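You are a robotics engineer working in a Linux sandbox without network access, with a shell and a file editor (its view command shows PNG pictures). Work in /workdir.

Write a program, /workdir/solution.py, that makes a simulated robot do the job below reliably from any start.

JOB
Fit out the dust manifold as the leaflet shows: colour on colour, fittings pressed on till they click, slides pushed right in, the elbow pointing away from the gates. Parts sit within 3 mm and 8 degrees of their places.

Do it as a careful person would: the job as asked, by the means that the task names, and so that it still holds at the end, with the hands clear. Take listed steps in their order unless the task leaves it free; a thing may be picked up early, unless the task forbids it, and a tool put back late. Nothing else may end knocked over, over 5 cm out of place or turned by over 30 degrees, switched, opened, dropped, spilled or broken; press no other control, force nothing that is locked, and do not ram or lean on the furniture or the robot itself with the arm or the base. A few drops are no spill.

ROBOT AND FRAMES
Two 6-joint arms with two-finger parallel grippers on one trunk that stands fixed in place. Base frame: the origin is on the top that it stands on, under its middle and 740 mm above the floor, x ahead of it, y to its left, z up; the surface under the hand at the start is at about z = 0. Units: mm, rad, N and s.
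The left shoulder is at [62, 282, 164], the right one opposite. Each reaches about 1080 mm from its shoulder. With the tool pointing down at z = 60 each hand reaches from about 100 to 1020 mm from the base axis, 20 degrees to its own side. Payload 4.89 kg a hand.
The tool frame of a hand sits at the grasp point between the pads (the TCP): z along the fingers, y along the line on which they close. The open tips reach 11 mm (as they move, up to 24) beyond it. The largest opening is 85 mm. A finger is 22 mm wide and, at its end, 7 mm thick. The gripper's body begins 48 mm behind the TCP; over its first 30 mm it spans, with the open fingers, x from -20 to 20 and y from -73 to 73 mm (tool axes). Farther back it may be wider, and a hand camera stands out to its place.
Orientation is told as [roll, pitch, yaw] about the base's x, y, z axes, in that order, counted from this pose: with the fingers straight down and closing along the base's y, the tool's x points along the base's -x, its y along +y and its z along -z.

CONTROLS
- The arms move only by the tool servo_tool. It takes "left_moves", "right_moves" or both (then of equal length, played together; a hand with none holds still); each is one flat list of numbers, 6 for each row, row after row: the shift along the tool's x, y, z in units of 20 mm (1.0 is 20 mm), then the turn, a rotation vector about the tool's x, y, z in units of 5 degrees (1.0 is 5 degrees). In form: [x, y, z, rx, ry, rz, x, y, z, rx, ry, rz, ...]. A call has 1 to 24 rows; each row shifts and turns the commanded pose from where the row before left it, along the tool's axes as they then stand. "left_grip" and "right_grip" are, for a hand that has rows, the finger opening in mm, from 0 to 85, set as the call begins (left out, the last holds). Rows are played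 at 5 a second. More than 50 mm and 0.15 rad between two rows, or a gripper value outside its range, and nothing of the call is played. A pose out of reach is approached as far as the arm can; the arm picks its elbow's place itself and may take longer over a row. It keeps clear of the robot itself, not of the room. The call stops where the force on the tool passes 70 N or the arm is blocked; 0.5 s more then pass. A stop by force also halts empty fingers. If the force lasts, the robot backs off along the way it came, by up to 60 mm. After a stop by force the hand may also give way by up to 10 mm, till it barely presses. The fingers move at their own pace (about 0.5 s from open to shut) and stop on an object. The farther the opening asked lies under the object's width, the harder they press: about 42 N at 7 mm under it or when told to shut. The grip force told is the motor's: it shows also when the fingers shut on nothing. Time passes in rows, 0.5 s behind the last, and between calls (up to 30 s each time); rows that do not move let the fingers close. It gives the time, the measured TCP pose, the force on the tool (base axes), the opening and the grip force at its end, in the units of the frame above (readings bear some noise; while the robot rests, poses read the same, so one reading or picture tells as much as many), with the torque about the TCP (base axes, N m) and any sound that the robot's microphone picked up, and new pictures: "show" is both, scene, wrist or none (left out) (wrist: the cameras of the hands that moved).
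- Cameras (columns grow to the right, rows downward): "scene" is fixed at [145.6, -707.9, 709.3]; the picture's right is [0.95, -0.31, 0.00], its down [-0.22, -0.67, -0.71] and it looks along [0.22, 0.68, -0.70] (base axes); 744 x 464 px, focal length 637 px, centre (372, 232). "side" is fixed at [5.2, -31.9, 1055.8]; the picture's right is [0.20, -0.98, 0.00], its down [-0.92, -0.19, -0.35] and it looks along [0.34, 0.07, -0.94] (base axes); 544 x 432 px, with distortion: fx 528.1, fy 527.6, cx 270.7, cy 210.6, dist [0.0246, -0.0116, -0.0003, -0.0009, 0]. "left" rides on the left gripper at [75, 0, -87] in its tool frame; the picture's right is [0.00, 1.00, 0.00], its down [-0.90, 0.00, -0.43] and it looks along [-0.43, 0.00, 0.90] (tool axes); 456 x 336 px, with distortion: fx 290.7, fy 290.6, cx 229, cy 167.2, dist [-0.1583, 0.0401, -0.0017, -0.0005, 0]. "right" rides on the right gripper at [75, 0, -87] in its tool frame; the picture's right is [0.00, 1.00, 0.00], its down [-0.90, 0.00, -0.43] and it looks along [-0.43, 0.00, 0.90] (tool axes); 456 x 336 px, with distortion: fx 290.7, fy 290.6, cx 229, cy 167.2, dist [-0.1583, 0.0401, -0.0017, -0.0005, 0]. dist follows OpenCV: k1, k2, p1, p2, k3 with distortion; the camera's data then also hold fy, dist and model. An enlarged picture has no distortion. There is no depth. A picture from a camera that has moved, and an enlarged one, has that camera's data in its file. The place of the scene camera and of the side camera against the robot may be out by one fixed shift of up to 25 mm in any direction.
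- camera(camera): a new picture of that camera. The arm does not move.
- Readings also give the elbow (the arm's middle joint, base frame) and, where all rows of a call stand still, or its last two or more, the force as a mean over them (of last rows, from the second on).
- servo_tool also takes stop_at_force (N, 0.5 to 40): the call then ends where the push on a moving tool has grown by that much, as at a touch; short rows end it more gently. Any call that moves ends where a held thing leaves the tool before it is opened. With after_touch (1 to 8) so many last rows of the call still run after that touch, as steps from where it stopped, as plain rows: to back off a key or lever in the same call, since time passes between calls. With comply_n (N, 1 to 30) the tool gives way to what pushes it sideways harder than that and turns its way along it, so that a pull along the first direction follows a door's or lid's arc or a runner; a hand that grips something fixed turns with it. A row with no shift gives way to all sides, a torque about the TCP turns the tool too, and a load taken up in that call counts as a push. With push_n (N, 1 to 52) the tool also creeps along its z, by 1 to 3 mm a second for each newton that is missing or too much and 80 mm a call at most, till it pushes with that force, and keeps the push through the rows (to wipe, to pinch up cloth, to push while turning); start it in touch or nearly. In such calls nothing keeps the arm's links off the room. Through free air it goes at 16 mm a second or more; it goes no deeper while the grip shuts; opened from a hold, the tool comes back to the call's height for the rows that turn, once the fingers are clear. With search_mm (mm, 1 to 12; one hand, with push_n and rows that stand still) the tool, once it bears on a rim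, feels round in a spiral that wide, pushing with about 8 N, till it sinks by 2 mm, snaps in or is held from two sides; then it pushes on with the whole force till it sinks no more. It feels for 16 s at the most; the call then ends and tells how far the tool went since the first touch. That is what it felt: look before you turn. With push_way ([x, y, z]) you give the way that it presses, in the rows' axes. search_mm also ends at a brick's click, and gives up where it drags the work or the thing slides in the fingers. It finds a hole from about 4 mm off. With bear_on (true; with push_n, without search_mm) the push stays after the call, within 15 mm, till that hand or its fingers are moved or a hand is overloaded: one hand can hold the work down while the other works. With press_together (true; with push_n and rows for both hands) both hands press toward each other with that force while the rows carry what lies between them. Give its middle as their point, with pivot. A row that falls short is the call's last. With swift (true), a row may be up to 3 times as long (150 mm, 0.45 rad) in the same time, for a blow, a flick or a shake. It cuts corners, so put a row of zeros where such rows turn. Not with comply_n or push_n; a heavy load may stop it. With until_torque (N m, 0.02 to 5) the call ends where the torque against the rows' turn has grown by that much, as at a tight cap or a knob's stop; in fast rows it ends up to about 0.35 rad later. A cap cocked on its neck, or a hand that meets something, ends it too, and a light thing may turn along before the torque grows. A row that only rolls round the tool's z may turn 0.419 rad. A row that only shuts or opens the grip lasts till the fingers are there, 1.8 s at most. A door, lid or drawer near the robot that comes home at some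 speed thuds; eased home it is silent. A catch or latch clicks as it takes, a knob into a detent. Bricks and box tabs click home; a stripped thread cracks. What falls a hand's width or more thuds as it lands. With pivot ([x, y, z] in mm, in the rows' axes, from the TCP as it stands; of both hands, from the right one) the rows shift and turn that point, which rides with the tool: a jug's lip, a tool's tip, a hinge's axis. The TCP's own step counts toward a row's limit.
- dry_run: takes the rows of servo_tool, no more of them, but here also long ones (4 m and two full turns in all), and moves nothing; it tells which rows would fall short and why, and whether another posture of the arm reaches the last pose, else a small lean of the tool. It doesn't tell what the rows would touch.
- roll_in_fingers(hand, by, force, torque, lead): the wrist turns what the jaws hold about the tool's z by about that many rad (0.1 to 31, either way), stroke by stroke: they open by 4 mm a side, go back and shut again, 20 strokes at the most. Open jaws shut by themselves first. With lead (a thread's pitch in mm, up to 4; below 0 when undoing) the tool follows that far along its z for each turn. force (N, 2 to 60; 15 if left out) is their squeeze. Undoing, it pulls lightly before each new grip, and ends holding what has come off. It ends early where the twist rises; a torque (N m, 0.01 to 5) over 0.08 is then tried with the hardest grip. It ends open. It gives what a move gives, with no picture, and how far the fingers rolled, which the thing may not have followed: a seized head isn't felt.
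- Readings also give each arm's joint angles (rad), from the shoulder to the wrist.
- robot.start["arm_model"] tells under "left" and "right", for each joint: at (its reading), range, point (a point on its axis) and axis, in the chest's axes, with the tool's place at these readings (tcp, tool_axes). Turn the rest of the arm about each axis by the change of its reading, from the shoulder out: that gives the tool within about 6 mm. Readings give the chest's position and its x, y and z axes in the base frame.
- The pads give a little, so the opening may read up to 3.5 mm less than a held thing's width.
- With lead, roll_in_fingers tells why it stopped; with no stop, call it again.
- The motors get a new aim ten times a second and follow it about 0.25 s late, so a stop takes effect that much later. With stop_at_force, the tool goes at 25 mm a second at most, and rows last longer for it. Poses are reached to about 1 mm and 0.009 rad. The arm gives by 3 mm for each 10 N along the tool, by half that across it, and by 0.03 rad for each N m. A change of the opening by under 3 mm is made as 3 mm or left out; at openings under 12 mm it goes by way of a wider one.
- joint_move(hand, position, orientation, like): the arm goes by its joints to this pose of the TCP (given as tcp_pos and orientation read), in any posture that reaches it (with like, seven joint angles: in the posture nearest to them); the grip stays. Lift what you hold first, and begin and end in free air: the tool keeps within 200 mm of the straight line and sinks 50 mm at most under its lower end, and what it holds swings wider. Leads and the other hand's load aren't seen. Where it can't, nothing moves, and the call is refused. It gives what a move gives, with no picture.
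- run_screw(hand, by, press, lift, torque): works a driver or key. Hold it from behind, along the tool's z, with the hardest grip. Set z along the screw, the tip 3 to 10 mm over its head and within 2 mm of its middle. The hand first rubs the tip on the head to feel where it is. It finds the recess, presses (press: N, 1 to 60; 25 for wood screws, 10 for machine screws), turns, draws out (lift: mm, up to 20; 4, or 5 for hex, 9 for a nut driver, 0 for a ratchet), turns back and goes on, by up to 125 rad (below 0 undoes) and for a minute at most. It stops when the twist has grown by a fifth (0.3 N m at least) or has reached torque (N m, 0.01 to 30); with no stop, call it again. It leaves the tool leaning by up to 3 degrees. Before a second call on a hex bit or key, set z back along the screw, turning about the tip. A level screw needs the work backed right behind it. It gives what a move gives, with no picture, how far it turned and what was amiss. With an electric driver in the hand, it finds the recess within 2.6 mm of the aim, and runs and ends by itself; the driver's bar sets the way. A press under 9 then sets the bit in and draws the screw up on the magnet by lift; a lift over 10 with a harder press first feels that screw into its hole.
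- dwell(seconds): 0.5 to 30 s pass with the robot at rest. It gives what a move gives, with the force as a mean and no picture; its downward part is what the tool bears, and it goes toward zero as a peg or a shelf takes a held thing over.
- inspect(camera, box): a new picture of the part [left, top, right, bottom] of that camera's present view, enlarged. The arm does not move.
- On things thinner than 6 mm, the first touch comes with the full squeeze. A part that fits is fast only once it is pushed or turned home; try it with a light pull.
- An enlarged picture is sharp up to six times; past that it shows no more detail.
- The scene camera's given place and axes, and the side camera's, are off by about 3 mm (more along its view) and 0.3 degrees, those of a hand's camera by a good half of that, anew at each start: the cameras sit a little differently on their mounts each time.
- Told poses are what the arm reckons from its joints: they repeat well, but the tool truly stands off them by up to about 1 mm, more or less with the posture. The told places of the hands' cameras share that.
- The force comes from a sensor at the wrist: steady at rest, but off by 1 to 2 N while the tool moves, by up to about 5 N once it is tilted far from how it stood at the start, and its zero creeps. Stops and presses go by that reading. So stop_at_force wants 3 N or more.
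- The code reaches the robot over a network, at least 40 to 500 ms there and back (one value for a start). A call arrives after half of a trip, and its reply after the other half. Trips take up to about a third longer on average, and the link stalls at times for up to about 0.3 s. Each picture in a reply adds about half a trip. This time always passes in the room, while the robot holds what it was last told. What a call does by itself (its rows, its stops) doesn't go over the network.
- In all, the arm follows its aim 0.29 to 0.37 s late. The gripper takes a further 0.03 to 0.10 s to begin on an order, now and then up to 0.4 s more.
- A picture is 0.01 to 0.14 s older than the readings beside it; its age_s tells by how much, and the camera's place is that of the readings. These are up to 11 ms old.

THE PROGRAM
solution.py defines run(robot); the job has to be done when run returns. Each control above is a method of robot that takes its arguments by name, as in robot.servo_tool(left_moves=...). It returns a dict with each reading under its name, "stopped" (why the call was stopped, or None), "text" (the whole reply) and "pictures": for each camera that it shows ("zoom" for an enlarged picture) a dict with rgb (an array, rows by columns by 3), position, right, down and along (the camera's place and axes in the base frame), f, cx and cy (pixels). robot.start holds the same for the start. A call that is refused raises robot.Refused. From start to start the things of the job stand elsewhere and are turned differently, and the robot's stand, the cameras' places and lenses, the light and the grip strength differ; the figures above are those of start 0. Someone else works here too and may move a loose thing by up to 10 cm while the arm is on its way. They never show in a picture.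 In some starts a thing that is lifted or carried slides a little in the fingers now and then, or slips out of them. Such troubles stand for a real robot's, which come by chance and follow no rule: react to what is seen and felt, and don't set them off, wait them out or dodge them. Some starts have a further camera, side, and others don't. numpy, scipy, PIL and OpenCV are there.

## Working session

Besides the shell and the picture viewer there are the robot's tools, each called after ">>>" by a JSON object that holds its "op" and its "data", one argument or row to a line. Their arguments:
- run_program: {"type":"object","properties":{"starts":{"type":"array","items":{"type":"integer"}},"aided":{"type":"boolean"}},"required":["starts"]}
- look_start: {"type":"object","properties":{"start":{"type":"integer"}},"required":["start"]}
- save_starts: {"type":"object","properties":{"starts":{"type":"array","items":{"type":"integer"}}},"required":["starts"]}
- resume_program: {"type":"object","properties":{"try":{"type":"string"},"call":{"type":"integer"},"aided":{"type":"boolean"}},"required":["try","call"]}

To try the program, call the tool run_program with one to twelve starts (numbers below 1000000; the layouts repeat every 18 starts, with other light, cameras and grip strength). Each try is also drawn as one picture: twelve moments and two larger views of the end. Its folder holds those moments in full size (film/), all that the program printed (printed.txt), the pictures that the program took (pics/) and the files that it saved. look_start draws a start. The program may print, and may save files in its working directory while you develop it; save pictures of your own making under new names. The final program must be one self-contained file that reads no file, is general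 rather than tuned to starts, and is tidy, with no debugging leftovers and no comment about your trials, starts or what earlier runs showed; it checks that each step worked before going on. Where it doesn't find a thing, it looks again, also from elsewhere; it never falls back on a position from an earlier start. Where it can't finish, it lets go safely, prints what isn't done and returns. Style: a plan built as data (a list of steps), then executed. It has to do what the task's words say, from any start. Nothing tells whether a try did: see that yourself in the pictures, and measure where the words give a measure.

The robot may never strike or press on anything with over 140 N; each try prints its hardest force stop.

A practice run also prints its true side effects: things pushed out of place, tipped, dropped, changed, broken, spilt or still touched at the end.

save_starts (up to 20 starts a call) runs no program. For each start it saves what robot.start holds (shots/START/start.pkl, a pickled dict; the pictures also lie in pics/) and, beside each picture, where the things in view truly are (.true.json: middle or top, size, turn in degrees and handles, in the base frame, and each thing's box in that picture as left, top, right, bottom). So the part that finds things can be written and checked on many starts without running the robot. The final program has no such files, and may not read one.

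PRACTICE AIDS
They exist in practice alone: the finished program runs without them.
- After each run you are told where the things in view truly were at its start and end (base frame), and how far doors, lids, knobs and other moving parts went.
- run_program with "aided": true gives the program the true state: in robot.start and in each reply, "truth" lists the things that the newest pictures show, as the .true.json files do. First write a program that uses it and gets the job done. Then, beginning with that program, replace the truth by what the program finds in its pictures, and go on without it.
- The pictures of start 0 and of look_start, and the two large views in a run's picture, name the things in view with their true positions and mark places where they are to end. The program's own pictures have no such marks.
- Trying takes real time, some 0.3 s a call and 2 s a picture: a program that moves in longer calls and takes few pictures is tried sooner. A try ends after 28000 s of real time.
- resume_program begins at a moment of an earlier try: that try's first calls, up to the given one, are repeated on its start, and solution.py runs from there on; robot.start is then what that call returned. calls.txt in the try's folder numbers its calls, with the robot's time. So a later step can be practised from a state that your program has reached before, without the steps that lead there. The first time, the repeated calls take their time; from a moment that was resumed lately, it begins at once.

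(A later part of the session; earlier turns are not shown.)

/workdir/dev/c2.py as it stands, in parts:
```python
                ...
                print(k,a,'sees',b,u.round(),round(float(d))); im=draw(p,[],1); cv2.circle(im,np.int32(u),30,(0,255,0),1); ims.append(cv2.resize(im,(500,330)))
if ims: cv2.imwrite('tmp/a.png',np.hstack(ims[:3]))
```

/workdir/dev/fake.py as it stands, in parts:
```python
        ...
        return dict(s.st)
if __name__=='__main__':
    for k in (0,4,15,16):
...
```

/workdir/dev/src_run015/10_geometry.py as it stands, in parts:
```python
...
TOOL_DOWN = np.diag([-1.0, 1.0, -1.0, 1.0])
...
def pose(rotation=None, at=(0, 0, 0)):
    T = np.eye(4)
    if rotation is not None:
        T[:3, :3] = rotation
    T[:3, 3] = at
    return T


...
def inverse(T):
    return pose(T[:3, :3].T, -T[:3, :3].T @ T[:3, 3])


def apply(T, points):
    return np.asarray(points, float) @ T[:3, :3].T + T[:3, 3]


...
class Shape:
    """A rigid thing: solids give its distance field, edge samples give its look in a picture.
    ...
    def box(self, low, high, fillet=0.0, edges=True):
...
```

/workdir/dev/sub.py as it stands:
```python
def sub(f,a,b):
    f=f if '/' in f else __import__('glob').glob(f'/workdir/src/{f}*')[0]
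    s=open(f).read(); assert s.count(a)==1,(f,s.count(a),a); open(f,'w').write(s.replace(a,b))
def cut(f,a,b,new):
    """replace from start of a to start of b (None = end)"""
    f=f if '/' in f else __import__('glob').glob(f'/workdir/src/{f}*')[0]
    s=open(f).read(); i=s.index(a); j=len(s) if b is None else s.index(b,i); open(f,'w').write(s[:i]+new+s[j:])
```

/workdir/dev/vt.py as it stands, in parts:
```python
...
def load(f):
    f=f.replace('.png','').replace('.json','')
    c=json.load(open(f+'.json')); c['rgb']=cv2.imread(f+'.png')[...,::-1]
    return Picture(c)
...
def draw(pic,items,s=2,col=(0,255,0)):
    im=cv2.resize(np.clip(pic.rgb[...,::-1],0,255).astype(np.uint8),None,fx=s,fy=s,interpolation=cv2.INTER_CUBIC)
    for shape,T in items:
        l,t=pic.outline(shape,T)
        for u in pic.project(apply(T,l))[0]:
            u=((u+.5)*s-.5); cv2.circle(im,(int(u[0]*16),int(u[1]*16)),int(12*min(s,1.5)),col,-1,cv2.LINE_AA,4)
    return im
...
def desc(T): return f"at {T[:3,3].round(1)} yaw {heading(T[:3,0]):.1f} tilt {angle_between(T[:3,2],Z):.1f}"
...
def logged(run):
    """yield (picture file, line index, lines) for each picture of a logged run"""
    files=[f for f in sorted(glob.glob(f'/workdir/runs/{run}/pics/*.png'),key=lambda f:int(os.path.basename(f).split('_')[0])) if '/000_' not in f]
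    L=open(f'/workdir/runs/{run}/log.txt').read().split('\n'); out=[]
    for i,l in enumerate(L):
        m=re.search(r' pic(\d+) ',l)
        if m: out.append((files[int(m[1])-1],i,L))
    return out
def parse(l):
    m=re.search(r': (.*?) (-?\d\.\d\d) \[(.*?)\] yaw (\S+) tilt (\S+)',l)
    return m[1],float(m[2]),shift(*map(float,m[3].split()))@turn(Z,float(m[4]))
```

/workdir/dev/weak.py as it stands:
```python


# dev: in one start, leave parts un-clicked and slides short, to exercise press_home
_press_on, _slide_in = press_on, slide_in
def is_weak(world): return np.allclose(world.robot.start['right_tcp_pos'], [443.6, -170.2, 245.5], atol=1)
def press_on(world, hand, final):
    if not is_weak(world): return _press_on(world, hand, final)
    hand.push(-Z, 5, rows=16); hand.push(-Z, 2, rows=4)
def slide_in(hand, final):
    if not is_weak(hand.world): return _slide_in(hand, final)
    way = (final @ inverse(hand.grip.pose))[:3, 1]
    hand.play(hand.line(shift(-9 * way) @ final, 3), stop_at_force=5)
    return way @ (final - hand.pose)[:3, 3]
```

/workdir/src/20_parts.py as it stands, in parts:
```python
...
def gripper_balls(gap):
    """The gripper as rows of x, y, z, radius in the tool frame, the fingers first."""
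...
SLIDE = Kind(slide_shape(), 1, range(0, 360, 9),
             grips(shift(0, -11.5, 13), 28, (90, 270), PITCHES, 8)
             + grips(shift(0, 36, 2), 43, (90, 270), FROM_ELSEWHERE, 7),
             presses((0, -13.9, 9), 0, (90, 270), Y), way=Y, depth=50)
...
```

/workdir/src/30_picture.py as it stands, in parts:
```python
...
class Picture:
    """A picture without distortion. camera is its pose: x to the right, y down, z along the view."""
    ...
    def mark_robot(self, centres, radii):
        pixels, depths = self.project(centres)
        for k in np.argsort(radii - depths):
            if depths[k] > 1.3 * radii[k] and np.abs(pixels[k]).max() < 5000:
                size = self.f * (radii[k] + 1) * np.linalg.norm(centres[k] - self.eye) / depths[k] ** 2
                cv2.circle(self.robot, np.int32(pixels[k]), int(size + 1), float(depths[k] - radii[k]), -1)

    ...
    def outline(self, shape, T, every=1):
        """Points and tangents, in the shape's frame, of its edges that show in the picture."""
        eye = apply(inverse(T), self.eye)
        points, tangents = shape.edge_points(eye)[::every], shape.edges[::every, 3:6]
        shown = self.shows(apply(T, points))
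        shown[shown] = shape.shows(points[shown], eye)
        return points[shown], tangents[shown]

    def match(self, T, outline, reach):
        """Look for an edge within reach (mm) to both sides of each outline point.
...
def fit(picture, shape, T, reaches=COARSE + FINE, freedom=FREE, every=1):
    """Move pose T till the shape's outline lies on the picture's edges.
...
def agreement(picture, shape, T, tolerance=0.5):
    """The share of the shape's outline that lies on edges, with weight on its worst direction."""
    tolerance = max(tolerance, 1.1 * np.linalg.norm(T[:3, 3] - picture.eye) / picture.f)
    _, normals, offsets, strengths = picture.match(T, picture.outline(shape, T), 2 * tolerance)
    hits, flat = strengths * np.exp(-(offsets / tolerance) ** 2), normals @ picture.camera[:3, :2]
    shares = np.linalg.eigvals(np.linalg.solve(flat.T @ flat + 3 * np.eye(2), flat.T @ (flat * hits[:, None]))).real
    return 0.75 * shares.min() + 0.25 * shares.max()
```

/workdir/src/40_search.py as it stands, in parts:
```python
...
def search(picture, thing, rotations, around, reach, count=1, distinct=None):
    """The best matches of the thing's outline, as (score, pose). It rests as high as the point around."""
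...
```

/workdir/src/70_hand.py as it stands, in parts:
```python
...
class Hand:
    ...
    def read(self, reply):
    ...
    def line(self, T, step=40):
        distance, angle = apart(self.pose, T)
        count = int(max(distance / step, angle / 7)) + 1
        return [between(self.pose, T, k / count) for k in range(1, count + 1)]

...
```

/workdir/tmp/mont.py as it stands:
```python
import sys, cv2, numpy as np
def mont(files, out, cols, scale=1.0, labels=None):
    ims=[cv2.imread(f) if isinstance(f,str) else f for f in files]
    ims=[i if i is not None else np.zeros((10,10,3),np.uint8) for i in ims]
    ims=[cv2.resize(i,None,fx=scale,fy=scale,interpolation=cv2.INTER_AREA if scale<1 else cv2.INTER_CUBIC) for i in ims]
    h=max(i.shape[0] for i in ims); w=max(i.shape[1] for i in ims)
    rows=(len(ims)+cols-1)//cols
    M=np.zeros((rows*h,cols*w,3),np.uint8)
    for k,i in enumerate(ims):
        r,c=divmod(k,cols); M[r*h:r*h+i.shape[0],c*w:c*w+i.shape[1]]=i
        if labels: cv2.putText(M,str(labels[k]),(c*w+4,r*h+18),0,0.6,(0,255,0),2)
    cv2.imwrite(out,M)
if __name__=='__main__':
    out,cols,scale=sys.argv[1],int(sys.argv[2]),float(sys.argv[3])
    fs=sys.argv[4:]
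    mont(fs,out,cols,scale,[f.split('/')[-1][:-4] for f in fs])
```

>>> {"op": "run_program", "data": {
  "starts": [10,15,4]
}}

```text
start 10: the program ran to its end; ended at 1681 s after 798 calls; force stops 0; side effects: none; picture: runs/016_start10/film.png
truly, at the start (base frame, mm): manifold base middle [268.0, 53.0, 37.0], turned 175.0 degrees; gate slide middle [187.0, -265.0, 29.0], turned -90.0 degrees; gate slide middle [275.0, -265.0, 29.0], turned -90.0 degrees; gate slide middle [363.0, -265.0, 29.0], turned -90.0 degrees; red blast gate middle [275.0, 225.0, 29.0], turned -90.0 degrees; red hose cuff middle [412.0, 316.0, 31.0], turned 99.0 degrees; yellow blast gate middle [377.0, 242.0, 29.0], turned 17.0 degrees; yellow hose cuff middle [183.0, 329.0, 34.0], turned -156.0 degrees; blue blast gate middle [154.0, 225.0, 29.0], turned -165.0 degrees; blue hose cuff middle [272.0, 341.0, 34.0], turned -4.0 degrees; outlet elbow middle [416.0, -381.0, 23.0], turned -15.0 degrees; blanking cap middle [187.0, -355.0, 18.0], turned -90.0 degrees; blanking cap middle [266.0, -336.0, 18.0], turned 134.0 degrees; leaflet middle [555.0, -47.0, 133.0], turned -89.0 degrees; slide board middle [275.0, -310.0, 9.0], turned -90.0 degrees; gate board middle [275.0, 270.0, 5.0], turned -90.0 degrees
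truly, at the end (base frame, mm): manifold base middle [268.0, 53.0, 37.0], turned 175.0 degrees; gate slide middle [361.0, 92.0, 90.0], turned 175.0 degrees; gate slide middle [349.0, 225.0, 23.0], turned -151.0 degrees; gate slide middle [342.0, 236.0, 13.0], turned -151.0 degrees; red blast gate middle [360.0, 82.0, 82.0], turned 175.0 degrees; red hose cuff middle [412.0, 316.0, 31.0], turned 99.0 degrees; yellow blast gate middle [271.0, 89.0, 82.0], turned 175.0 degrees; yellow hose cuff middle [183.0, 329.0, 34.0], turned -156.0 degrees; blue blast gate middle [181.0, 97.0, 82.0], turned 175.0 degrees; blue hose cuff middle [272.0, 341.0, 34.0], turned -4.0 degrees; outlet elbow middle [263.0, -5.0, 96.0], turned 174.0 degrees; blanking cap middle [174.0, 13.0, 71.0], turned -29.0 degrees; blanking cap middle [353.0, -2.0, 71.0], turned -169.0 degrees; slide board middle [275.0, -310.0, 9.0], turned -90.0 degrees
e
red gate's slide: the slide 2 is not where it was
red gate's slide: the slide 3 is not where it was
red gate's slide: the slide 2 is not where it was
red gate's slide: the slide 2 is not where it was
red gate's slide: the fingers did not close on the slide 2
red gate's slide: no way to pass the slide 1 on
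Stopped, gave up on the red gate's slide. Not done: red gate's slide, yellow gate's slide,

start 15: the program ran to its end; ended at 617 s after 346 calls; force stops 0; side effects: none; picture: runs/016_start15/film.png
truly, at the start (base frame, mm): manifold base middle [304.0, -85.0, 37.0], turned -77.0 degrees; gate slide middle [187.0, -315.0, 29.0], turned -90.0 degrees; gate slide middle [275.0, -315.0, 29.0], turned -90.0 degrees; gate slide middle [363.0, -315.0, 29.0], turned -90.0 degrees; red blast gate middle [274.0, 188.0, 29.0], turned 32.0 degrees; red hose cuff middle [348.0, 282.0, 34.0], turned 145.0 degrees; yellow blast gate middle [396.0, 175.0, 29.0], turned 161.0 degrees; yellow hose cuff middle [-19.0, 185.0, 25.0], turned -87.0 degrees; blue blast gate middle [173.0, 148.0, 29.0], turned -178.0 degrees; blue hose cuff middle [275.0, 265.0, 34.0], turned -90.0 degrees; outlet elbow middle [439.0, -448.0, 25.0], turned 4.0 degrees; blanking cap middle [229.0, -386.0, 18.0], turned -53.0 degrees; blanking cap middle [316.0, -401.0, 18.0], turned 170.0 degrees; leaflet middle [542.0, -123.0, 133.0], turned -92.0 degrees; gate board middle [275.0, 220.0, 5.0], turned -90.0 degrees; slide board middle [275.0, -360.0, 9.0], turned -90.0 degrees
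truly, at the end (base frame, mm): manifold base middle [305.0, -84.0, 37.0], turned -77.0 degrees; gate slide middle [279.0, -182.0, 90.0], turned -78.0 degrees; gate slide middle [240.0, -7.0, 90.0], turned -77.0 degrees; gate slide middle [259.0, -94.0, 90.0], turned -78.0 degrees; red blast gate middle [250.0, -4.0, 82.0], turned -77.0 degrees; red hose cuff middle [348.0, 282.0, 34.0], turned 145.0 degrees; yellow blast gate middle [269.0, -92.0, 82.0], turned -78.0 degrees; yellow hose cuff middle [-19.0, 185.0, 25.0], turned -87.0 degrees; blue blast gate middle [289.0, -180.0, 82.0], turned -78.0 degrees; blue hose cuff middle [275.0, 265.0, 34.0], turned -90.0 degrees; outlet elbow middle [361.0, -72.0, 96.0], turned -77.0 degrees; blanking cap middle [371.0, -162.0, 71.0], turned -18.0 degrees; blanking cap middle [332.0, 14.0, 71.0], turned 176.0 degrees; slide board middle [275.0, -360.0, 9.0], turned -90.0 degrees
nnot get at the slide 1
blue gate's slide: the fingers cannot get at the slide 1
blue gate's slide: the fingers cannot get at the slide 1
blue gate's slide: the fingers cannot get at the slide 1
blue gate's slide: the fingers cannot get at the slide 1
blue gate's slide: the fingers cannot get at the slide 1
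Stopped, gave up on the blue gate's slide. Not done: blue gate's slide, red cuff, yellow c

start 4: the program ran to its end; ended at 840 s after 501 calls; force stops 0; side effects: none; picture: runs/016_start4/film.png
truly, at the start (base frame, mm): manifold base middle [342.0, -64.0, 37.0], turned -12.0 degrees; gate slide middle [295.0, -257.0, 29.0], turned -96.0 degrees; gate slide middle [383.0, -267.0, 29.0], turned -96.0 degrees; gate slide middle [470.0, -277.0, 29.0], turned -96.0 degrees; red blast gate middle [379.0, 161.0, 25.0], turned 11.0 degrees; red hose cuff middle [490.0, 378.0, 29.0], turned 52.0 degrees; yellow blast gate middle [463.0, 225.0, 29.0], turned -90.0 degrees; yellow hose cuff middle [201.0, 336.0, 25.0], turned -89.0 degrees; blue blast gate middle [283.0, 216.0, 29.0], turned 31.0 degrees; blue hose cuff middle [375.0, 315.0, 34.0], turned -90.0 degrees; outlet elbow middle [475.0, -387.0, 30.0], turned -161.0 degrees; blanking cap middle [286.0, -347.0, 18.0], turned -96.0 degrees; blanking cap middle [384.0, -349.0, 18.0], turned -47.0 degrees; gate board middle [375.0, 270.0, 5.0], turned -90.0 degrees; leaflet middle [640.0, -59.0, 133.0], turned -90.0 degrees; slide board middle [378.0, -312.0, 9.0], turned -96.0 degrees
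truly, at the end (base frame, mm): manifold base middle [343.0, -62.0, 37.0], turned -12.0 degrees; gate slide middle [334.0, -107.0, 90.0], turned -12.0 degrees; gate slide middle [421.0, -126.0, 90.0], turned -12.0 degrees; gate slide middle [246.0, -89.0, 90.0], turned -12.0 degrees; red blast gate middle [247.0, -79.0, 82.0], turned -12.0 degrees; red hose cuff middle [247.0, -79.0, 114.0], turned -89.0 degrees; yellow blast gate middle [335.0, -97.0, 82.0], turned -12.0 degrees; yellow hose cuff middle [335.0, -97.0, 114.0], turned -102.0 degrees; blue blast gate middle [423.0, -116.0, 82.0], turned -12.0 degrees; blue hose cuff middle [423.0, -116.0, 114.0], turned -128.0 degrees; outlet elbow middle [355.0, -5.0, 96.0], turned -13.0 degrees; blanking cap middle [441.0, -34.0, 71.0], turned -34.0 degrees; blanking cap middle [265.0, 4.0, 71.0], turned -10.0 degrees; slide board middle [378.0, -312.0, 9.0], turned -96.0 degrees
lose on the cap 2
left cap: the cap 2 is not where it was
elbow: the elbow is not where it was
elbow: the elbow is not where it was
yellow gate: the yellow gate slipped out of the fingers
red gate's slide: the slide 1 does not enter its slot
yellow gate's slide: the slide 2 is not where it was
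blue gate's slide: the slide 2 does not enter its slot
red cuff: the red cuff slipped out of the fingers
```

```bash
cd /workdir; for s in 10 15 4; do echo "--- $s"; grep -v "^ \|^==" runs/016_start$s/log.txt | uniq -c| cut -c1-100; grep "calibrate" runs/016_start$s/log.txt; done; awk '/== STEP blue gate.s slide/{p=1} p' runs/016_start15/log.txt | cut -c1-175 | sed -n '12,50p'
```

```text
--- 10
      1 red gate's slide: the slide 2 is not in its place
      1 red gate's slide: the slide 1 is not in its place
      1 red gate's slide: the slide 3 is not in its place
      1 red gate's slide: the slide 2 is not where it was
      1 red gate's slide: the slide 3 is not where it was
      2 red gate's slide: the slide 2 is not where it was
      1 red gate's slide: the fingers did not close on the slide 2
      1 red gate's slide: no way to pass the slide 1 on
      1 Stopped, gave up on the red gate's slide. Not done: red gate's slide, yellow gate's slide, b
 > calibrate: left 4.5 (0.8s)
 > calibrate: right -2.0 (0.7s)
--- 15
      1 elbow: the elbow is not where it was
      1 blue gate's slide: the slide 1 is not in its place
      8 blue gate's slide: the fingers cannot get at the slide 1
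      1 Stopped, gave up on the blue gate's slide. Not done: blue gate's slide, red cuff, yellow cuf
 > calibrate: left -3.0 (1.3s)
 > calibrate: right -0.2 (0.7s)
--- 4
      1 left cap: the fingers did not close on the cap 2
      1 left cap: the cap 2 is not where it was
      2 elbow: the elbow is not where it was
      1 yellow gate: the yellow gate slipped out of the fingers
      1 red gate's slide: the slide 1 does not enter its slot
      1 yellow gate's slide: the slide 2 is not where it was
      1 blue gate's slide: the slide 2 does not enter its slot
      1 red cuff: the red cuff slipped out of the fingers
 > calibrate: left -2.7 (0.3s)
 > calibrate: right 0.6 (1.6s)
 > plan_meeting: none (0.0s)
 > plan_meeting: none (0.0s)
 > plan_meeting: none (0.0s)
 > plan_meeting: none (0.0s)
 > plan_meeting: none (0.0s)
 > choose_grasp: slide 1 left pitch 0 w 28 cost 939 [  0.  -11.5  29.1] yaw 90.0 tilt 180.0 (0.2s)
   #260 t435.2 {left_moves: 2, left_grip: 41.0} -> [160.8, -314.8, 87.3] [0.014, -0.046, -3.136] F[-1.1, 0.0, 0.6] gap 40.7 
   #261 t437.6 {left_moves: 5, stop_at_force: 7} -> [157.6, -315.5, 46.8] [0.014, -0.037, -3.136] F[-1.2, 0.0, 0.1] gap 40.7 
   #262 t438.8 {left_moves: 1, left_grip: 0.0} -> [157.5, -315.5, 46.8] [0.014, -0.037, -3.136] F[-1.0, -0.2, 0.7] gap 28.1 
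   #263 t440.4 {left_moves: 4} -> [158.1, -315.0, 116.7] [0.014, -0.037, -3.136] F[-1.4, -0.2, -0.4] gap 28.1 
   #264 pic84 inspect {'camera': 'left', 'box': [59, 28, 398, 278]}
 > refit: slide 1 0.60 [ 168.4 -315.3   85.3] yaw -89.8 tilt 0.7 moved [-0.8  0.  -2.1] 3.1deg (0.2s)
   #265 t442.3 {left_moves: 3} -> [253.6, -275.1, 196.8] [0.011, -0.047, -2.92] F[-1.1, -0.1, -0.4] gap 28.1 
   #266 pic85 inspect {'camera': 'left', 'box': [0, 0, 211, 156]}
 > refit: blue gate 0.72 [ 289.  -180.5   60.9] yaw -77.7 tilt 0.0 moved [-0.2 -0.1  0.4] 0.3deg (0.0s)
   #267 pic86 inspect {'camera': 'left', 'box': [61, 32, 396, 278]}
 > refit: slide 1 0.63 [ 265.4 -273.7  168.7] yaw -76.6 tilt 5.7 moved [ 2.  -0.6  3.4] 5.9deg (0.3s)
   #268 t444.9 {left_moves: 4} -> [191.7, -200.0, 191.7] [-0.002, 0.049, -2.943] F[-1.1, 0.1, 0.1] gap 28.1 
   #269 t446.8 {left_moves: 5} -> [191.6, -200.7, 103.3] [-0.009, 0.051, -2.943] F[-0.9, 0.2, -0.1] gap 28.1 
   #270 t447.8 {left_moves: 1} -> [191.5, -200.9, 104.6] [-0.002, 0.049, -2.934] F[-0.9, 0.0, 0.3] gap 28.1 
   #271 t450.0 {left_moves: 7, stop_at_force: 3.5} -> [204.8, -197.8, 104.2] [0.0, 0.042, -2.934] F[-2.1, -0.3, -2.2] gap 28.1 
   #272 t451.6 {left_moves: 10, comply_n: 2.5, stop_at_force: 6} -> [218.0, -195.4, 104.5] [0.005, 0.042, -2.932] F[4.6, 1.2, -0.6] gap 28.1 ["stopped in row 5 (left hand): th
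   #273 t454.0 {left_moves: 8, push_n: 5.38, push_way: [1.0, -0.01, 0.04]} -> [219.4, -195.0, 105.1] [0.005, 0.035, -2.934] F[-4.0, -1.2, 1.4] gap 28.1 
   #274 t455.4 {left_moves: 2, push_n: 1.88, push_way: [1.0, -0.01, 0.03]} -> [219.6, -194.9, 105.0] [0.006, 0.037, -2.934] F[-3.5, -1.1, 1.5] gap 28.1 
   #275 t456.6 {left_moves: 1, left_grip: 41.1} -> [219.6, -194.7, 104.0] [0.006, 0.037, -2.934] F[-0.7, 0.2, 0.2] gap 41.4 
   #276 t458.1 {left_moves: 4} -> [217.3, -194.9, 169.0] [0.006, 0.037, -2.934] F[-0.6, 0.1, 0.1] gap 41.4 
   #277 pic87 inspect {'camera': 'left', 'box': [80, 0, 378, 219]}
 > refit: blue gate 0.66 [ 289.6 -180.5   61.1] yaw -77.5 tilt 0.0 moved [ 0.6 -0.   0.2] 0.2deg (0.2s)
 > refit: slide 1 0.52 [ 231.5 -192.4   77.4] yaw -78.9 tilt 0.0 moved [-3.1  0.3  0. ] 1.4deg (0.1s)
 > check_place: slide 1 proud True [  0.  -29.6   0. ] (0.5s)
   #278 t460.2 {left_moves: 1, left_grip: 0.0} -> [217.4, -194.9, 168.7] [0.006, 0.037, -2.934] F[-1.1, 0.2, 0.0] gap 0.0 
   #279 t461.3 {left_moves: 1} -> [192.3, -202.5, 181.6] [-0.003, 0.008, -2.925] F[-0.6, 0.6, 0.0] gap 0.0 
   #280 t463.1 {left_moves: 5} -> [192.2, -201.8, 111.2] [0.0, -0.003, -2.925] F[-0.8, 0.4, 0.6] gap 0.0 
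   #281 t468.7 {left_moves: 24, stop_at_force: 5} -> [235.7, -192.1, 111.1] [0.0, -0.003, -2.925] F[-1.7, 0.0, 0.5] gap 0.0 ["stopped in row 24 (left hand): the force on the t
   #282 t470.6 {left_moves: 5, push_n: 5.69, push_way: [1.0, -0.0, -0.0]} -> [235.8, -191.9, 111.2] [0.002, -0.007, -2.925] F[-4.7, -2.1, 0.7] gap 0.0 
   #283 t472.1 {left_moves: 4, push_n: 1.69, push_way: [1.0, -0.0, -0.01]} -> [235.7, -191.9, 111.1] [0.0, -0.004, -2.925] F[-1.4, -0.3, 0.3] gap 0.0 
   #284 t474.6 {left_moves: 8} -> [193.0, -201.6, 181.3] [0.002, -0.004, -2.925] F[-0.6, 0.0, 0.4] gap 0.0 
 > press_home: slide 1 (0.1s)
   #285 pic88 inspect {'camera': 'left', 'box': [78, 0, 379, 222]}
```

```bash
cd /workdir && awk '/#285 pic88/{p=1} p' runs/016_start15/log.txt | cut -c1-135 | grep -v "^   #.*moves" | head -14;  echo; awk '/== STEP red gate.s slide/{p=1} p' runs/016_start10/log.txt | cut -c1-135 | grep "refit\|check_place\|press_home\|^red" | head -20; echo; awk '/== STEP left cap/{p=1} /== STEP red gate.s/{p=0} p' runs/016_start10/log.txt | grep "push_n\|press_home\|stop_at_force: 5" | cut -c1-210 | sed 's/push_way[^}]*//; s/"stopped in.*heard/heard/' | sed -n '1,22p' | cut -c1-150
```

```text
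   #285 pic88 inspect {'camera': 'left', 'box': [78, 0, 379, 222]}
 > refit: blue gate 0.73 [ 290.1 -180.6   61. ] yaw -77.7 tilt 0.0 moved [ 0.5 -0.1 -0.1] 0.2deg (0.0s)
 > refit: slide 1 0.10 [ 228.6 -185.8   77.3] yaw -81.2 tilt 0.0 moved [-3.6  7.4  0. ] 3.5deg (0.1s)
   #287 pic89 inspect {'camera': 'left', 'box': [124, 30, 341, 190]}
 > refit: blue gate 0.68 [ 290.  -180.3   61.2] yaw -77.6 tilt 0.0 moved [-0.1  0.2  0.2] 0.1deg (0.2s)
 > refit: slide 1 0.10 [ 235.1 -199.1   77.5] yaw -77.6 tilt 0.0 moved [ 3. -6.  0.] 0.0deg (0.1s)
   #289 pic90 inspect {'camera': 'left', 'box': [123, 30, 341, 190]}
 > refit: blue gate 0.69 [ 290.1 -180.3   61.2] yaw -77.6 tilt 0.0 moved [ 0.   0.1 -0. ] 0.0deg (0.3s)
 > refit: slide 1 0.10 [ 233.3 -199.8   77.5] yaw -76.7 tilt 0.0 moved [ 1.1 -6.8  0. ] 0.8deg (0.1s)
   #291 pic91 inspect {'camera': 'left', 'box': [121, 30, 338, 190]}
 > refit: blue gate 0.68 [ 290.1 -180.2   61.2] yaw -77.6 tilt 0.0 moved [0.1 0.  0.1] 0.0deg (0.2s)
 > refit: slide 1 0.10 [ 231.7 -186.2   77.5] yaw -77.6 tilt 0.0 moved [-0.4  6.8  0. ] 0.0deg (0.1s)
blue gate's slide: the slide 1 is not in its place
   #292 t484.0 {seconds: 1.5} -> [-165.9, -740.3, 260.3] [0.0, 0.001, -2.531] F[1.1, 0.4, -0.4] gap 51.7 

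 > refit: slide 2 0.83 [ 166.7 -266.1   20.2] yaw -90.1 tilt 4.2 moved [-1.4 -1.1  3.8] 4.6deg (0.0s)
 > refit: slide 2 0.87 [ 167.3 -266.5   86.7] yaw -89.9 tilt 0.4 moved [ 1.  -0.9 -0.4] 0.4deg (0.0s)
 > refit: red gate 0.74 [358.5  82.1  62.7] yaw 175.1 tilt 0.0 moved [0.  1.1 0.2] 0.1deg (0.0s)
 > refit: slide 2 0.84 [454.  149.  164.9] yaw 175.2 tilt 0.3 moved [-0.4 -0.2 -0. ] 0.2deg (0.0s)
 > refit: red gate 0.80 [358.4  81.9  62.7] yaw 175.1 tilt 0.0 moved [-0.  -0.3 -0. ] 0.0deg (0.0s)
 > refit: slide 2 0.78 [362.  121.4  79. ] yaw 174.8 tilt 0.0 moved [0.2 0.3 0. ] 0.3deg (0.0s)
 > check_place: slide 2 proud True [  0. -10.   0.] (0.2s)
 > press_home: slide 2 (0.1s)
 > refit: red gate 0.72 [358.6  81.5  62.5] yaw 175.1 tilt 0.0 moved [ 0.1 -0.4 -0.2] 0.0deg (0.0s)
 > refit: slide 2 0.76 [361.3 111.   78.8] yaw 175.0 tilt 0.0 moved [ -0.7 -10.    0. ] 0.1deg (0.1s)
 > refit: red gate 0.75 [358.5  81.6  62.7] yaw 175.0 tilt 0.0 moved [-0.1  0.1  0.2] 0.1deg (0.0s)
 > refit: slide 2 0.75 [361.2 111.1  79. ] yaw 174.9 tilt 0.0 moved [ -0.7 -10.1   0. ] 0.1deg (0.1s)
 > refit: red gate 0.76 [358.5  81.7  62.8] yaw 175.0 tilt 0.0 moved [0.  0.1 0.1] 0.0deg (0.0s)
 > refit: slide 2 0.74 [361.3 111.2  79.1] yaw 175.0 tilt 0.0 moved [ -0.7 -10.    0. ] 0.0deg (0.1s)
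 > refit: red gate 0.75 [358.4  81.5  62.5] yaw 175.0 tilt 0.0 moved [-0.1 -0.3 -0.3] 0.0deg (0.0s)
 > refit: slide 2 0.75 [361.2 111.   78.8] yaw 175.0 tilt 0.0 moved [ -0.6 -10.    0. ] 0.1deg (0.1s)
red gate's slide: the slide 2 is not in its place
 > refit: slide 1 0.73 [ 344.1 -266.1   16.2] yaw -90.1 tilt 4.4 moved [ 0.2 -1.8 -1.5] 4.4deg (0.0s)
 > refit: slide 1 0.59 [ 397.8 -263.8   19.6] yaw 89.9 tilt 8.2 moved [3.8 2.3 2. ] 7.2deg (0.3s)
 > refit: slide 1 0.89 [ 342.4 -266.    17. ] yaw -90.1 tilt 0.1 moved [ 0.7 -2.3 -0.4] 0.4deg (0.0s)

   #55 t105.0 {right_moves: 16, push_n: 5.5, } -> [349.8, 3.0, 92.5] [0.019, -0.276, -0.88] F[-0.3, -0.6, 5.7] gap 43.7 
   #56 t106.6 {right_moves: 4, push_n: 2.5, } -> [349.8, 3.0, 92.8] [0.019, -0.276, -0.88] F[0.0, -0.4, 3.4] gap 43.7 
   #63 t117.5 {right_moves: 13, stop_at_force: 5} -> [354.0, -1.0, 104.9] [0.002, 0.004, -1.127] F[0.1, -0.6, 0.8] gap 0.0 ["stopped in row 11 (right 
   #64 t119.3 {right_moves: 5, push_n: 15.6, } -> [354.1, -0.9, 103.1] [-0.005, -0.002, -1.128] F[-2.7, -3.0, 15.2] gap 0.0 [heard: snap]
   #65 t121.0 {right_moves: 4, push_n: 1.6, } -> [354.1, -1.0, 103.5] [-0.005, -0.002, -1.128] F[0.5, -0.1, 0.7] gap 0.0 
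 > press_home: cap 2 (0.3s)
   #82 t147.8 {right_moves: 16, push_n: 5.4, } -> [167.6, 22.5, 95.4] [-0.021, -0.536, -0.831] F[-0.1, 0.9, 0.6] gap 43.9 
   #83 t149.4 {right_moves: 4, push_n: 2.4, } -> [167.4, 22.3, 94.3] [-0.023, -0.536, -0.831] F[-0.1, 0.5, 0.5] gap 43.9 
   #90 t160.8 {right_moves: 13, stop_at_force: 5} -> [174.4, 14.7, 105.0] [-0.002, 0.004, -1.122] F[0.3, 0.1, 1.2] gap 0.0 ["stopped in row 11 (right 
   #91 t162.6 {right_moves: 5, push_n: 14.9, } -> [174.3, 14.6, 103.2] [-0.002, 0.004, -1.122] F[-1.6, -3.9, 15.9] gap 0.0 [heard: snap]
   #92 t164.2 {right_moves: 4, push_n: 1.0, } -> [174.4, 14.6, 103.5] [-0.002, 0.004, -1.122] F[0.4, -0.6, 2.5] gap 0.0 
 > press_home: cap 1 (0.2s)
   #121 t219.1 {left_moves: 16, push_n: 5.0, } -> [264.3, 6.1, 93.5] [-0.009, 0.009, -1.913] F[-0.5, 0.5, 3.1] gap 43.7 
   #122 t220.7 {left_moves: 4, push_n: 2.0, } -> [264.3, 6.2, 93.6] [-0.007, 0.007, -1.913] F[-0.2, 0.2, 0.6] gap 43.7 
   #129 t231.7 {left_moves: 13, stop_at_force: 5} -> [264.1, 1.6, 150.7] [-0.007, -0.003, -1.922] F[0.7, -0.3, 1.8] gap 0.0 ["stopped in row 10 (left 
   #130 t233.5 {left_moves: 5, push_n: 14.6, } -> [264.9, 0.9, 149.5] [-0.002, -0.01, -1.922] F[0.3, -2.7, 13.5] gap 0.0 
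   #131 t235.3 {left_moves: 5, push_n: 24.6, } -> [264.4, 2.0, 149.1] [-0.002, -0.012, -1.922] F[-2.2, 3.1, 24.2] gap 0.0 [heard: snap]
   #132 t236.9 {left_moves: 4, push_n: 1.0, } -> [264.5, 2.2, 149.5] [-0.007, -0.002, -1.922] F[0.0, 0.9, 0.3] gap 0.0 
 > press_home: elbow (0.3s)
   #153 t273.8 {left_moves: 16, push_n: 4.5, } -> [360.0, 81.8, 92.3] [0.002, 0.001, -0.084] F[-0.6, 0.9, 5.3] gap 55.9 
   #154 t275.4 {left_moves: 4, push_n: 1.5, } -> [360.1, 81.8, 92.4] [0.003, 0.001, -0.084] F[0.4, 0.1, 0.7] gap 55.9 
   #161 t286.1 {left_moves: 13, stop_at_force: 5} -> [360.2, 82.4, 126.2] [0.0, -0.002, -0.086] F[-0.1, 0.0, 0.9] gap 26.4 ["stopped in row 10 (left h
```

```bash
cd /workdir && export OMP_NUM_THREADS=1 OPENBLAS_NUM_THREADS=1 && grep -B4 "not where it was\|did not close" runs/016_start4/log.txt runs/016_start15/log.txt | cut -d/ -f3- | cut -c9-150 | grep -v "left_moves\|right_moves" ; awk '/== STEP red gate.s slide/{p=1} /== STEP red cuff/{p=0} p' runs/016_start4/log.txt | grep "refit\|slot\|choose_grasp" | cut -c1-110 | head -50
```

```text
left cap: the fingers did not close on the cap 2

   #49 pic26 inspect {'camera': 'right', 'box': [146, 96, 314, 220]}
 > recognise: cap 2 0.15 [ 405.9 -353.9   12.2] yaw 3.9 tilt 10.1 (0.2s)
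 > refit: cap 2 0.04 [ 378.  -344.2    6.9] yaw 5.0 tilt 29.1 moved [-6.4  3.5 -1.1] 29.1deg (0.2s)
left cap: the cap 2 is not where it was

   #94 pic39 inspect {'camera': 'right', 'box': [94, 24, 355, 217]}
 > recognise: elbow 0.42 [ 345.9 -258.1   32.7] yaw -97.7 tilt 74.1 (0.7s)
 > refit: elbow 0.29 [ 386.3 -255.9   74. ] yaw 77.7 tilt 119.4 moved [-7.5 -3.7  1.6] 12.4deg (0.5s)
elbow: the elbow is not where it was

   #114 pic52 inspect {'camera': 'right', 'box': [106, 94, 377, 294]}
 > recognise: elbow 0.41 [ 401.  -271.6   18.4] yaw 85.3 tilt 22.2 (0.5s)
 > refit: elbow 0.11 [ 361.  -229.2   69. ] yaw 151.8 tilt 107.2 moved [  6.4 -13.2  20.4] 21.1deg (0.5s)
elbow: the elbow is not where it was

   #280 pic93 inspect {'camera': 'left', 'box': [106, 19, 351, 200]}
 > recognise: slide 2 0.42 [ 312.6 -234.2   14.1] yaw 83.7 tilt 6.5 (0.3s)
 > refit: slide 2 0.45 [ 312.6 -234.2   14.1] yaw 83.7 tilt 6.7 moved [ 0.  -2.7  1.8] 6.5deg (0.3s)
yellow gate's slide: the slide 2 is not where it was

   #91 pic42 inspect {'camera': 'right', 'box': [84, 81, 381, 299]}
 > recognise: elbow 0.39 [ 428.5 -418.2   60.4] yaw -1.0 tilt 162.6 (0.7s)
 > refit: elbow 0.27 [ 438.7 -443.8   21.4] yaw -174.0 tilt 24.3 moved [-2.7 -3.4  9.4] 3.2deg (0.6s)
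elbow: the elbow is not where it was
 > choose_grasp: slide 1 left pitch 15 w 28 cost 1009 [ -0.  -16.4  31.1] yaw 90.0 tilt 165.0 (0.3s)
 > refit: slide 1 0.85 [ 452.2 -276.6   17.4] yaw -96.4 tilt 0.9 moved [-0.2 -2.7  1.9] 1.3deg (0.0s)
 > choose_grasp: slide 1 left pitch 15 w 28 cost 751 [ -0.  -16.4  31.1] yaw 90.0 tilt 165.0 (0.1s)
 > refit: slide 1 0.85 [ 452.2 -277.5   87.2] yaw -95.9 tilt 1.4 moved [-0.2 -0.9 -0.2] 1.0deg (0.0s)
 > refit: red gate 0.78 [248.1 -80.6  62.8] yaw -11.9 tilt 0.0 moved [-0.3  2.3  1.3] 0.2deg (0.1s)
 > refit: slide 1 0.82 [ 324.1 -176.3  165.7] yaw -11.9 tilt 0.1 moved [-0.1 -1.1  0.2] 0.2deg (0.0s)
red gate's slide: the slide 1 does not enter its slot
 > refit: slide 1 0.85 [ 231.6 -164.4  138.8] yaw -12.4 tilt 0.5 moved [0.  0.3 0.1] 0.1deg (0.0s)
 > refit: red gate 0.76 [248.3 -78.3  63.5] yaw -12.3 tilt 0.0 moved [0.1 2.3 0.7] 0.3deg (0.0s)
 > refit: slide 1 0.87 [ 146.3 -136.9  165.6] yaw -12.2 tilt 4.6 moved [-0.2 -1.  -1.5] 4.5deg (0.0s)
 > refit: red gate 0.80 [247.8 -78.2  63.7] yaw -12.3 tilt 0.0 moved [-0.5  0.   0.2] 0.0deg (0.0s)
 > refit: slide 1 0.70 [ 242.  -107.3   80. ] yaw -12.3 tilt 0.0 moved [ 0.5 -0.   0. ] 0.0deg (0.0s)
 > choose_grasp: slide 2 left pitch 15 w 28 cost 1421 [ -0.  -16.4  31.1] yaw 90.0 tilt 165.0 (0.1s)
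 > refit: slide 2 0.45 [ 312.6 -234.2   14.1] yaw 83.7 tilt 6.7 moved [ 0.  -2.7  1.8] 6.5deg (0.3s)
 > choose_grasp: slide 3 left pitch 15 w 28 cost 1785 [ -0.  -16.4  31.1] yaw 90.0 tilt 165.0 (0.2s)
 > refit: slide 3 0.75 [ 277.3 -256.7   15.4] yaw -96.2 tilt 5.6 moved [ 1.6 -3.   1.4] 5.2deg (0.0s)
 > choose_grasp: slide 3 left pitch 15 w 28 cost 746 [ -0.  -16.4  31.1] yaw 90.0 tilt 165.0 (0.1s)
 > refit: slide 3 0.87 [ 277.  -257.6   87.2] yaw -95.9 tilt 1.3 moved [ 0.2 -0.9 -0.4] 1.2deg (0.0s)
 > refit: yellow gate 0.71 [335.8 -97.4  63.6] yaw -12.2 tilt 0.0 moved [-0.2 -1.  -0.1] 0.5deg (0.0s)
 > refit: slide 3 0.86 [ 234.4 -151.6  168.2] yaw -11.7 tilt 1.7 moved [-0.3 -1.4 -0. ] 1.6deg (0.0s)
 > refit: yellow gate 0.78 [335.9 -97.3  63.1] yaw -12.2 tilt 0.0 moved [ 0.1  0.2 -0.5] 0.0deg (0.0s)
 > refit: slide 3 0.77 [ 329.9 -126.6   79.4] yaw -12.1 tilt 0.0 moved [0.4 0.1 0. ] 0.1deg (0.0s)
 > choose_grasp: slide 2 left pitch 15 w 28 cost 1233 [ -0.  -16.4  31.1] yaw 90.0 tilt 165.0 (0.1s)
 > refit: slide 2 0.75 [ 364.8 -266.5   15.7] yaw -96.2 tilt 5.6 moved [ 3.6 -2.2 -1.5] 5.9deg (0.0s)
 > choose_grasp: slide 2 left pitch 15 w 28 cost 749 [ -0.  -16.4  31.1] yaw 90.0 tilt 165.0 (0.1s)
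 > refit: slide 2 0.84 [ 364.  -267.4   87.5] yaw -96.0 tilt 1.6 moved [-0.1 -0.9  0.3] 1.5deg (0.0s)
 > refit: blue gate 0.75 [ 423.9 -116.6   63.7] yaw -12.3 tilt 0.0 moved [-0.1 -1.1  0.5] 0.6deg (0.0s)
 > refit: slide 2 0.78 [ 324.2 -171.4  167.8] yaw -11.7 tilt 3.2 moved [ 0.1 -1.5 -0. ] 2.9deg (0.0s)
blue gate's slide: the slide 2 does not enter its slot
 > refit: slide 2 0.80 [ 405.6 -198.2  138.7] yaw -11.9 tilt 3.0 moved [-0.   0.4 -0.5] 3.1deg (0.0s)
 > refit: blue gate 0.78 [ 424.5 -115.2   63.4] yaw -12.0 tilt 0.0 moved [ 0.6  1.4 -0.2] 0.3deg (0.0s)
 > refit: slide 2 0.83 [ 322.2 -172.1  167.9] yaw -12.4 tilt 1.7 moved [ 0.1 -0.2 -0.1] 1.9deg (0.0s)
 > refit: blue gate 0.79 [ 424.5 -115.2   63.2] yaw -12.1 tilt 0.0 moved [ 0.   0.  -0.3] 0.1deg (0.0s)
 > refit: slide 2 0.76 [ 417.8 -144.2   79.5] yaw -12.3 tilt 0.0 moved [-0.4  0.3  0. ] 0.2deg (0.0s)
 > refit: red gate 0.76 [247.5 -77.2  60.8] yaw -12.2 tilt 0.0 moved [ 0.1  2.  -0.5] 0.1deg (0.0s)
 > refit: slide 1 0.64 [ 241.7 -106.7   77.1] yaw -12.0 tilt 0.0 moved [ 0.4 -0.5  0. ] 0.1deg (0.1s)
 > refit: yellow gate 0.76 [335.7 -95.7  61.3] yaw -12.1 tilt 0.0 moved [ 0.1 -0.3  0.5] 0.3deg (0.0s)
 > refit: slide 3 0.68 [ 329.7 -125.2   77.6] yaw -11.9 tilt 0.0 moved [ 0.3 -0.3  0. ] 0.2deg (0.1s)
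 > refit: blue gate 0.77 [ 423.7 -114.2   61.1] yaw -12.1 tilt 0.0 moved [-0.1 -0.2 -0.1] 0.0deg (0.0s)
 > refit: slide 2 0.68 [ 416.9 -143.3   77.4] yaw -12.2 tilt 0.0 moved [-0.6 -0.1  0. ] 0.0deg (0.1s)
```

```bash
cd /workdir && export OMP_NUM_THREADS=1 OPENBLAS_NUM_THREADS=1 && cat > dev/h1.py <<'E'
import sys; sys.path.insert(0,'dev')
from vt import *
def tool_pose(L,i,side):
    for l in L[i::-1]:
        m=re.search(side+r'_moves.*?-> \[(.*?)\] \[(.*?)\].* gap (\S+)',l)
        if m: return pose(Rotation.from_euler('xyz',eval(m[2])).as_matrix(),eval(m[1]))@TOOL_DOWN,float(m[3])
def inhand(runs,name):
    out=[]
    for run in runs:
        fw={m[1]:float(m[2]) for m in re.finditer(r'calibrate: (\w+) (\S+)',open(f'runs/{run}/log.txt').read())}
        for f,i,L in logged(run):
            if 'refit: '+name in L[i+1]:
                side='left' if "'left'" in L[i] else 'right'
                T,gap=tool_pose(L,i,side); n,s,P=parse(L[i+1])
                if np.linalg.norm(P[:3,3]-T[:3,3])<45 and 20<gap<60 and P[2,3]>60 and T[2,3]>100 and (name!='slide' or gap<30):
                    c=json.load(open(f.replace('.png','.json'))); c['rgb']=cv2.imread(f)[...,::-1]
                    p=Picture(c,fw.get(side,0)); b=gripper_balls(gap); p.mark_robot(apply(T,b[:,:3]),b[:,3])
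                    out.append(dict(run=run,n=int(re.search(r'#(\d+)',L[i])[1]),p=p,tool=T,P=P,s=s,line=L[i+1]))
    return out
if __name__=='__main__':
    D=inhand(['016_start15','016_start4'],'slide'); ims=[]
    for d in D:
        if (d['run'][-2:],d['n']) in (('15',264),('15',267)) or (d['run'][-1]=='4' and len(ims)<4 and ('tilt 4.6' in d['line'] or 'tilt 3.2' in d['line'])):
            T=fit(d['p'],SLIDE.shape,d['P'],(3,2,1.4,1,.7,.5)); print(d['run'],d['n'],desc(T),agreement(d['p'],SLIDE.shape,T))
            ims.append(cv2.resize(draw(d['p'],[(SLIDE.shape,T)],3),(820,604))[:,140:-140])
    cv2.imwrite('tmp/a.png',np.vstack([np.hstack(ims[k:k+2]) for k in (0,2)]))
E
python3 dev/h1.py
```

```text
016_start15 264 at [ 168.4 -315.3   85.4] yaw -89.8 tilt 0.7 0.5952411657683149
016_start15 267 at [ 265.4 -273.7  168.8] yaw -76.6 tilt 5.8 0.6087991982365479
016_start4 267 at [ 146.3 -136.9  165.6] yaw -12.2 tilt 4.6 0.8687849995071413
016_start4 316 at [ 324.2 -171.4  167.2] yaw -11.7 tilt 0.6 0.8143607444677682
```

View /workdir/tmp/a.png

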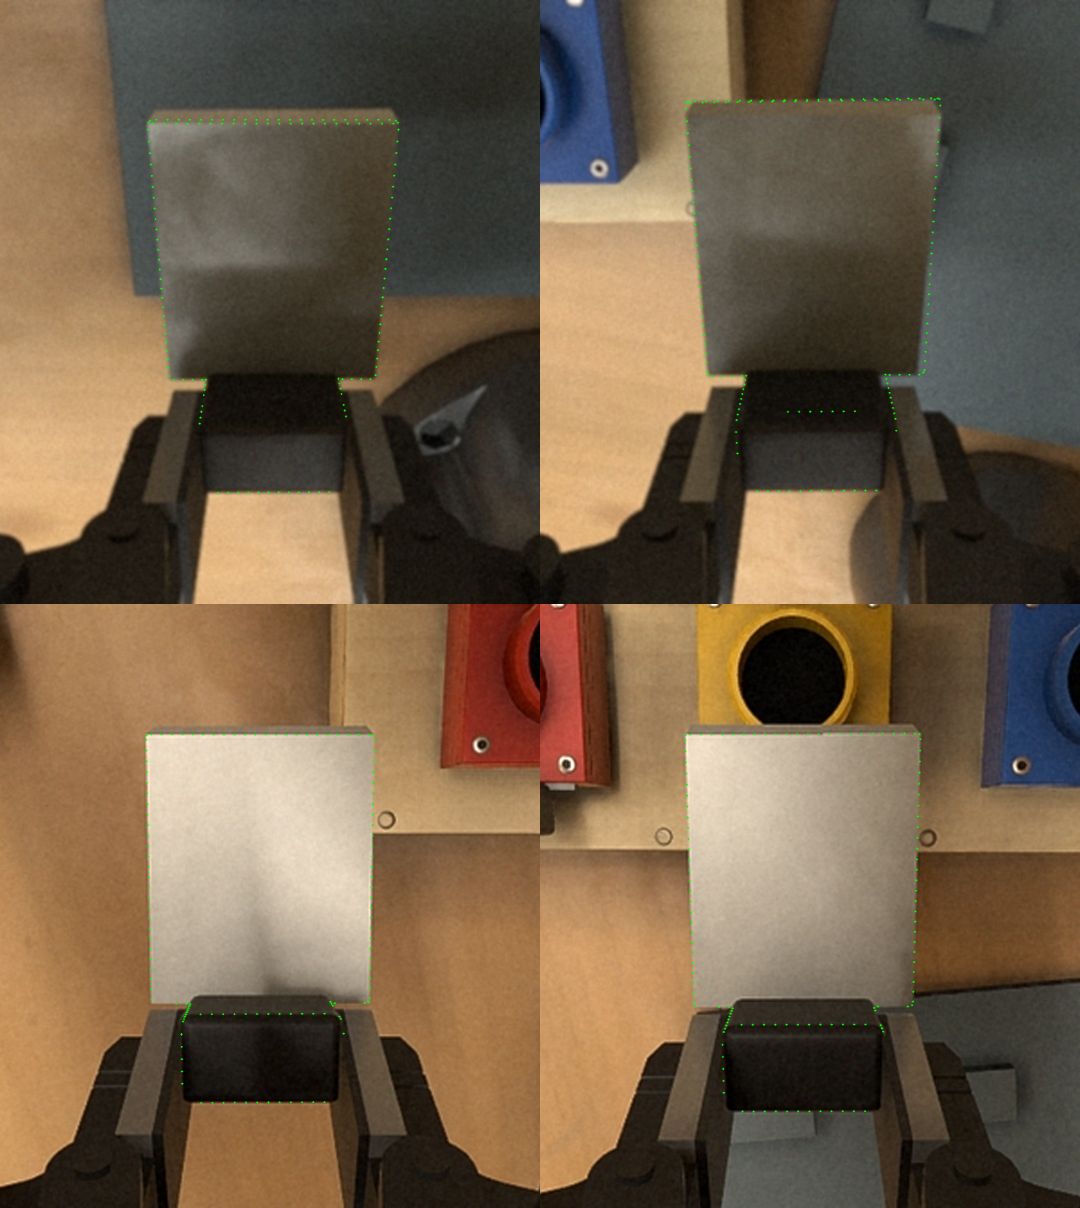

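```bash
cd /workdir && export OMP_NUM_THREADS=1 OPENBLAS_NUM_THREADS=1
cat > dev/h2.py <<'E'
import sys; sys.path.insert(0,'dev')
from h1 import *
def model(q):
    w,top,ty,tx,tz,hy0,hy1,hz,hw,fil,th=q
    s=Shape(); s.box((-hw,hy0,0),(hw,hy1,hz),fillet=fil); s.box((-w,0,0),(w,top,th))
    s.line((-tx,ty,tz),(tx,ty,tz)); s.line((-hw+1,hy1+.05,th+.05),(hw-1,hy1+.05,th+.05))
    return s
D=[d for d in inhand(['016_start15','016_start4','016_start10','015_start1','015_start10'],'slide') if d['s']>0.58 and abs(d['P'][2,3]-170)<100 and float(re.search(r'tilt (\S+)',d['line'])[1])<2.5]
print(len(D)); D=D[::2]
for run in ('016_start15','016_start4','016_start10','015_start1'):
    for f,i,L in logged(run):
        if 'recognise: slide' in L[i+1] and 'refit: slide' in L[i+2] and len(D)<44:
            n,s,P=parse(L[i+2])
            if s>.8 and P[2,3]<30: D.append(dict(p=load(f),P=P))
print(len(D))
q=np.array([21.6,51.4,53.3,20.2,2.4,-13.9,1.6,24,14,2.3,3.8])
def cost(q,keep=False):
    s=model(q); tot=[]
    for d in D:
        T=fit(d['p'],s,d['P'],(1.4,.8,.5) if not keep else (3,2,1.4,.8,.5))
        if keep: d['P']=T
        _,_,o,w=d['p'].match(T,d['p'].outline(s,T),1.0); tot.append(np.mean(w*np.exp(-(o/.3)**2)))
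    return np.mean(tot)
best=cost(q,True); best=cost(q); print(best)
for step in (.6,.3,.3,.15):
    for k in (2,4,3,1,0,5,6,7,8,9,10):
        for sg in (1,-1):
            r=q.copy(); r[k]+=sg*step*(.3 if k in(0,8) else 1); c=cost(r)
            if c>best+1e-3: best,q=c,r; break
    cost(q,True); best=cost(q); print(q.round(2),round(best,3),flush=True)
s=model(q)
rel=np.array([(inverse(d['tool'])@d['P'])[:3,0] for d in D if 'tool' in d]); print('x axis in tool (deg)',np.degrees(rel[:,[0,2]]).round(1).T)
E
timeout 560 python3 dev/h2.py
```

```text
38
26
0.8419876505804795
[ 21.6   51.4   53.3   20.2    1.8  -13.9    1.6   24.    13.82   2.3
   3.8 ] 0.861
[ 21.6   51.4   53.3   20.2    1.8  -13.9    1.6   24.    13.82   2.3
   3.8 ] 0.861
[ 21.6   51.4   53.3   20.2    2.1  -13.9    1.6   24.    13.82   2.3
   3.8 ] 0.862
[ 21.6   51.4   53.3   20.2    2.1  -13.9    1.6   24.    13.86   2.3
   3.8 ] 0.863
x axis in tool (deg) [[ 0.1 -0.4 -0.1  0.3  0.4  0.2  0.4  0.4  0.3 -0.3 -0.3 -0.1 -0.1 -0.1
  -0.1  0.2  0.8  0.3 -0.5]
 [-0.   0.3  0.8  0.8  0.7 -0.1 -0.   0.3  0.1  0.4  0.1  0.2  0.3  0.2
   0.1 -0.4  0.5  0.7  4. ]]
```

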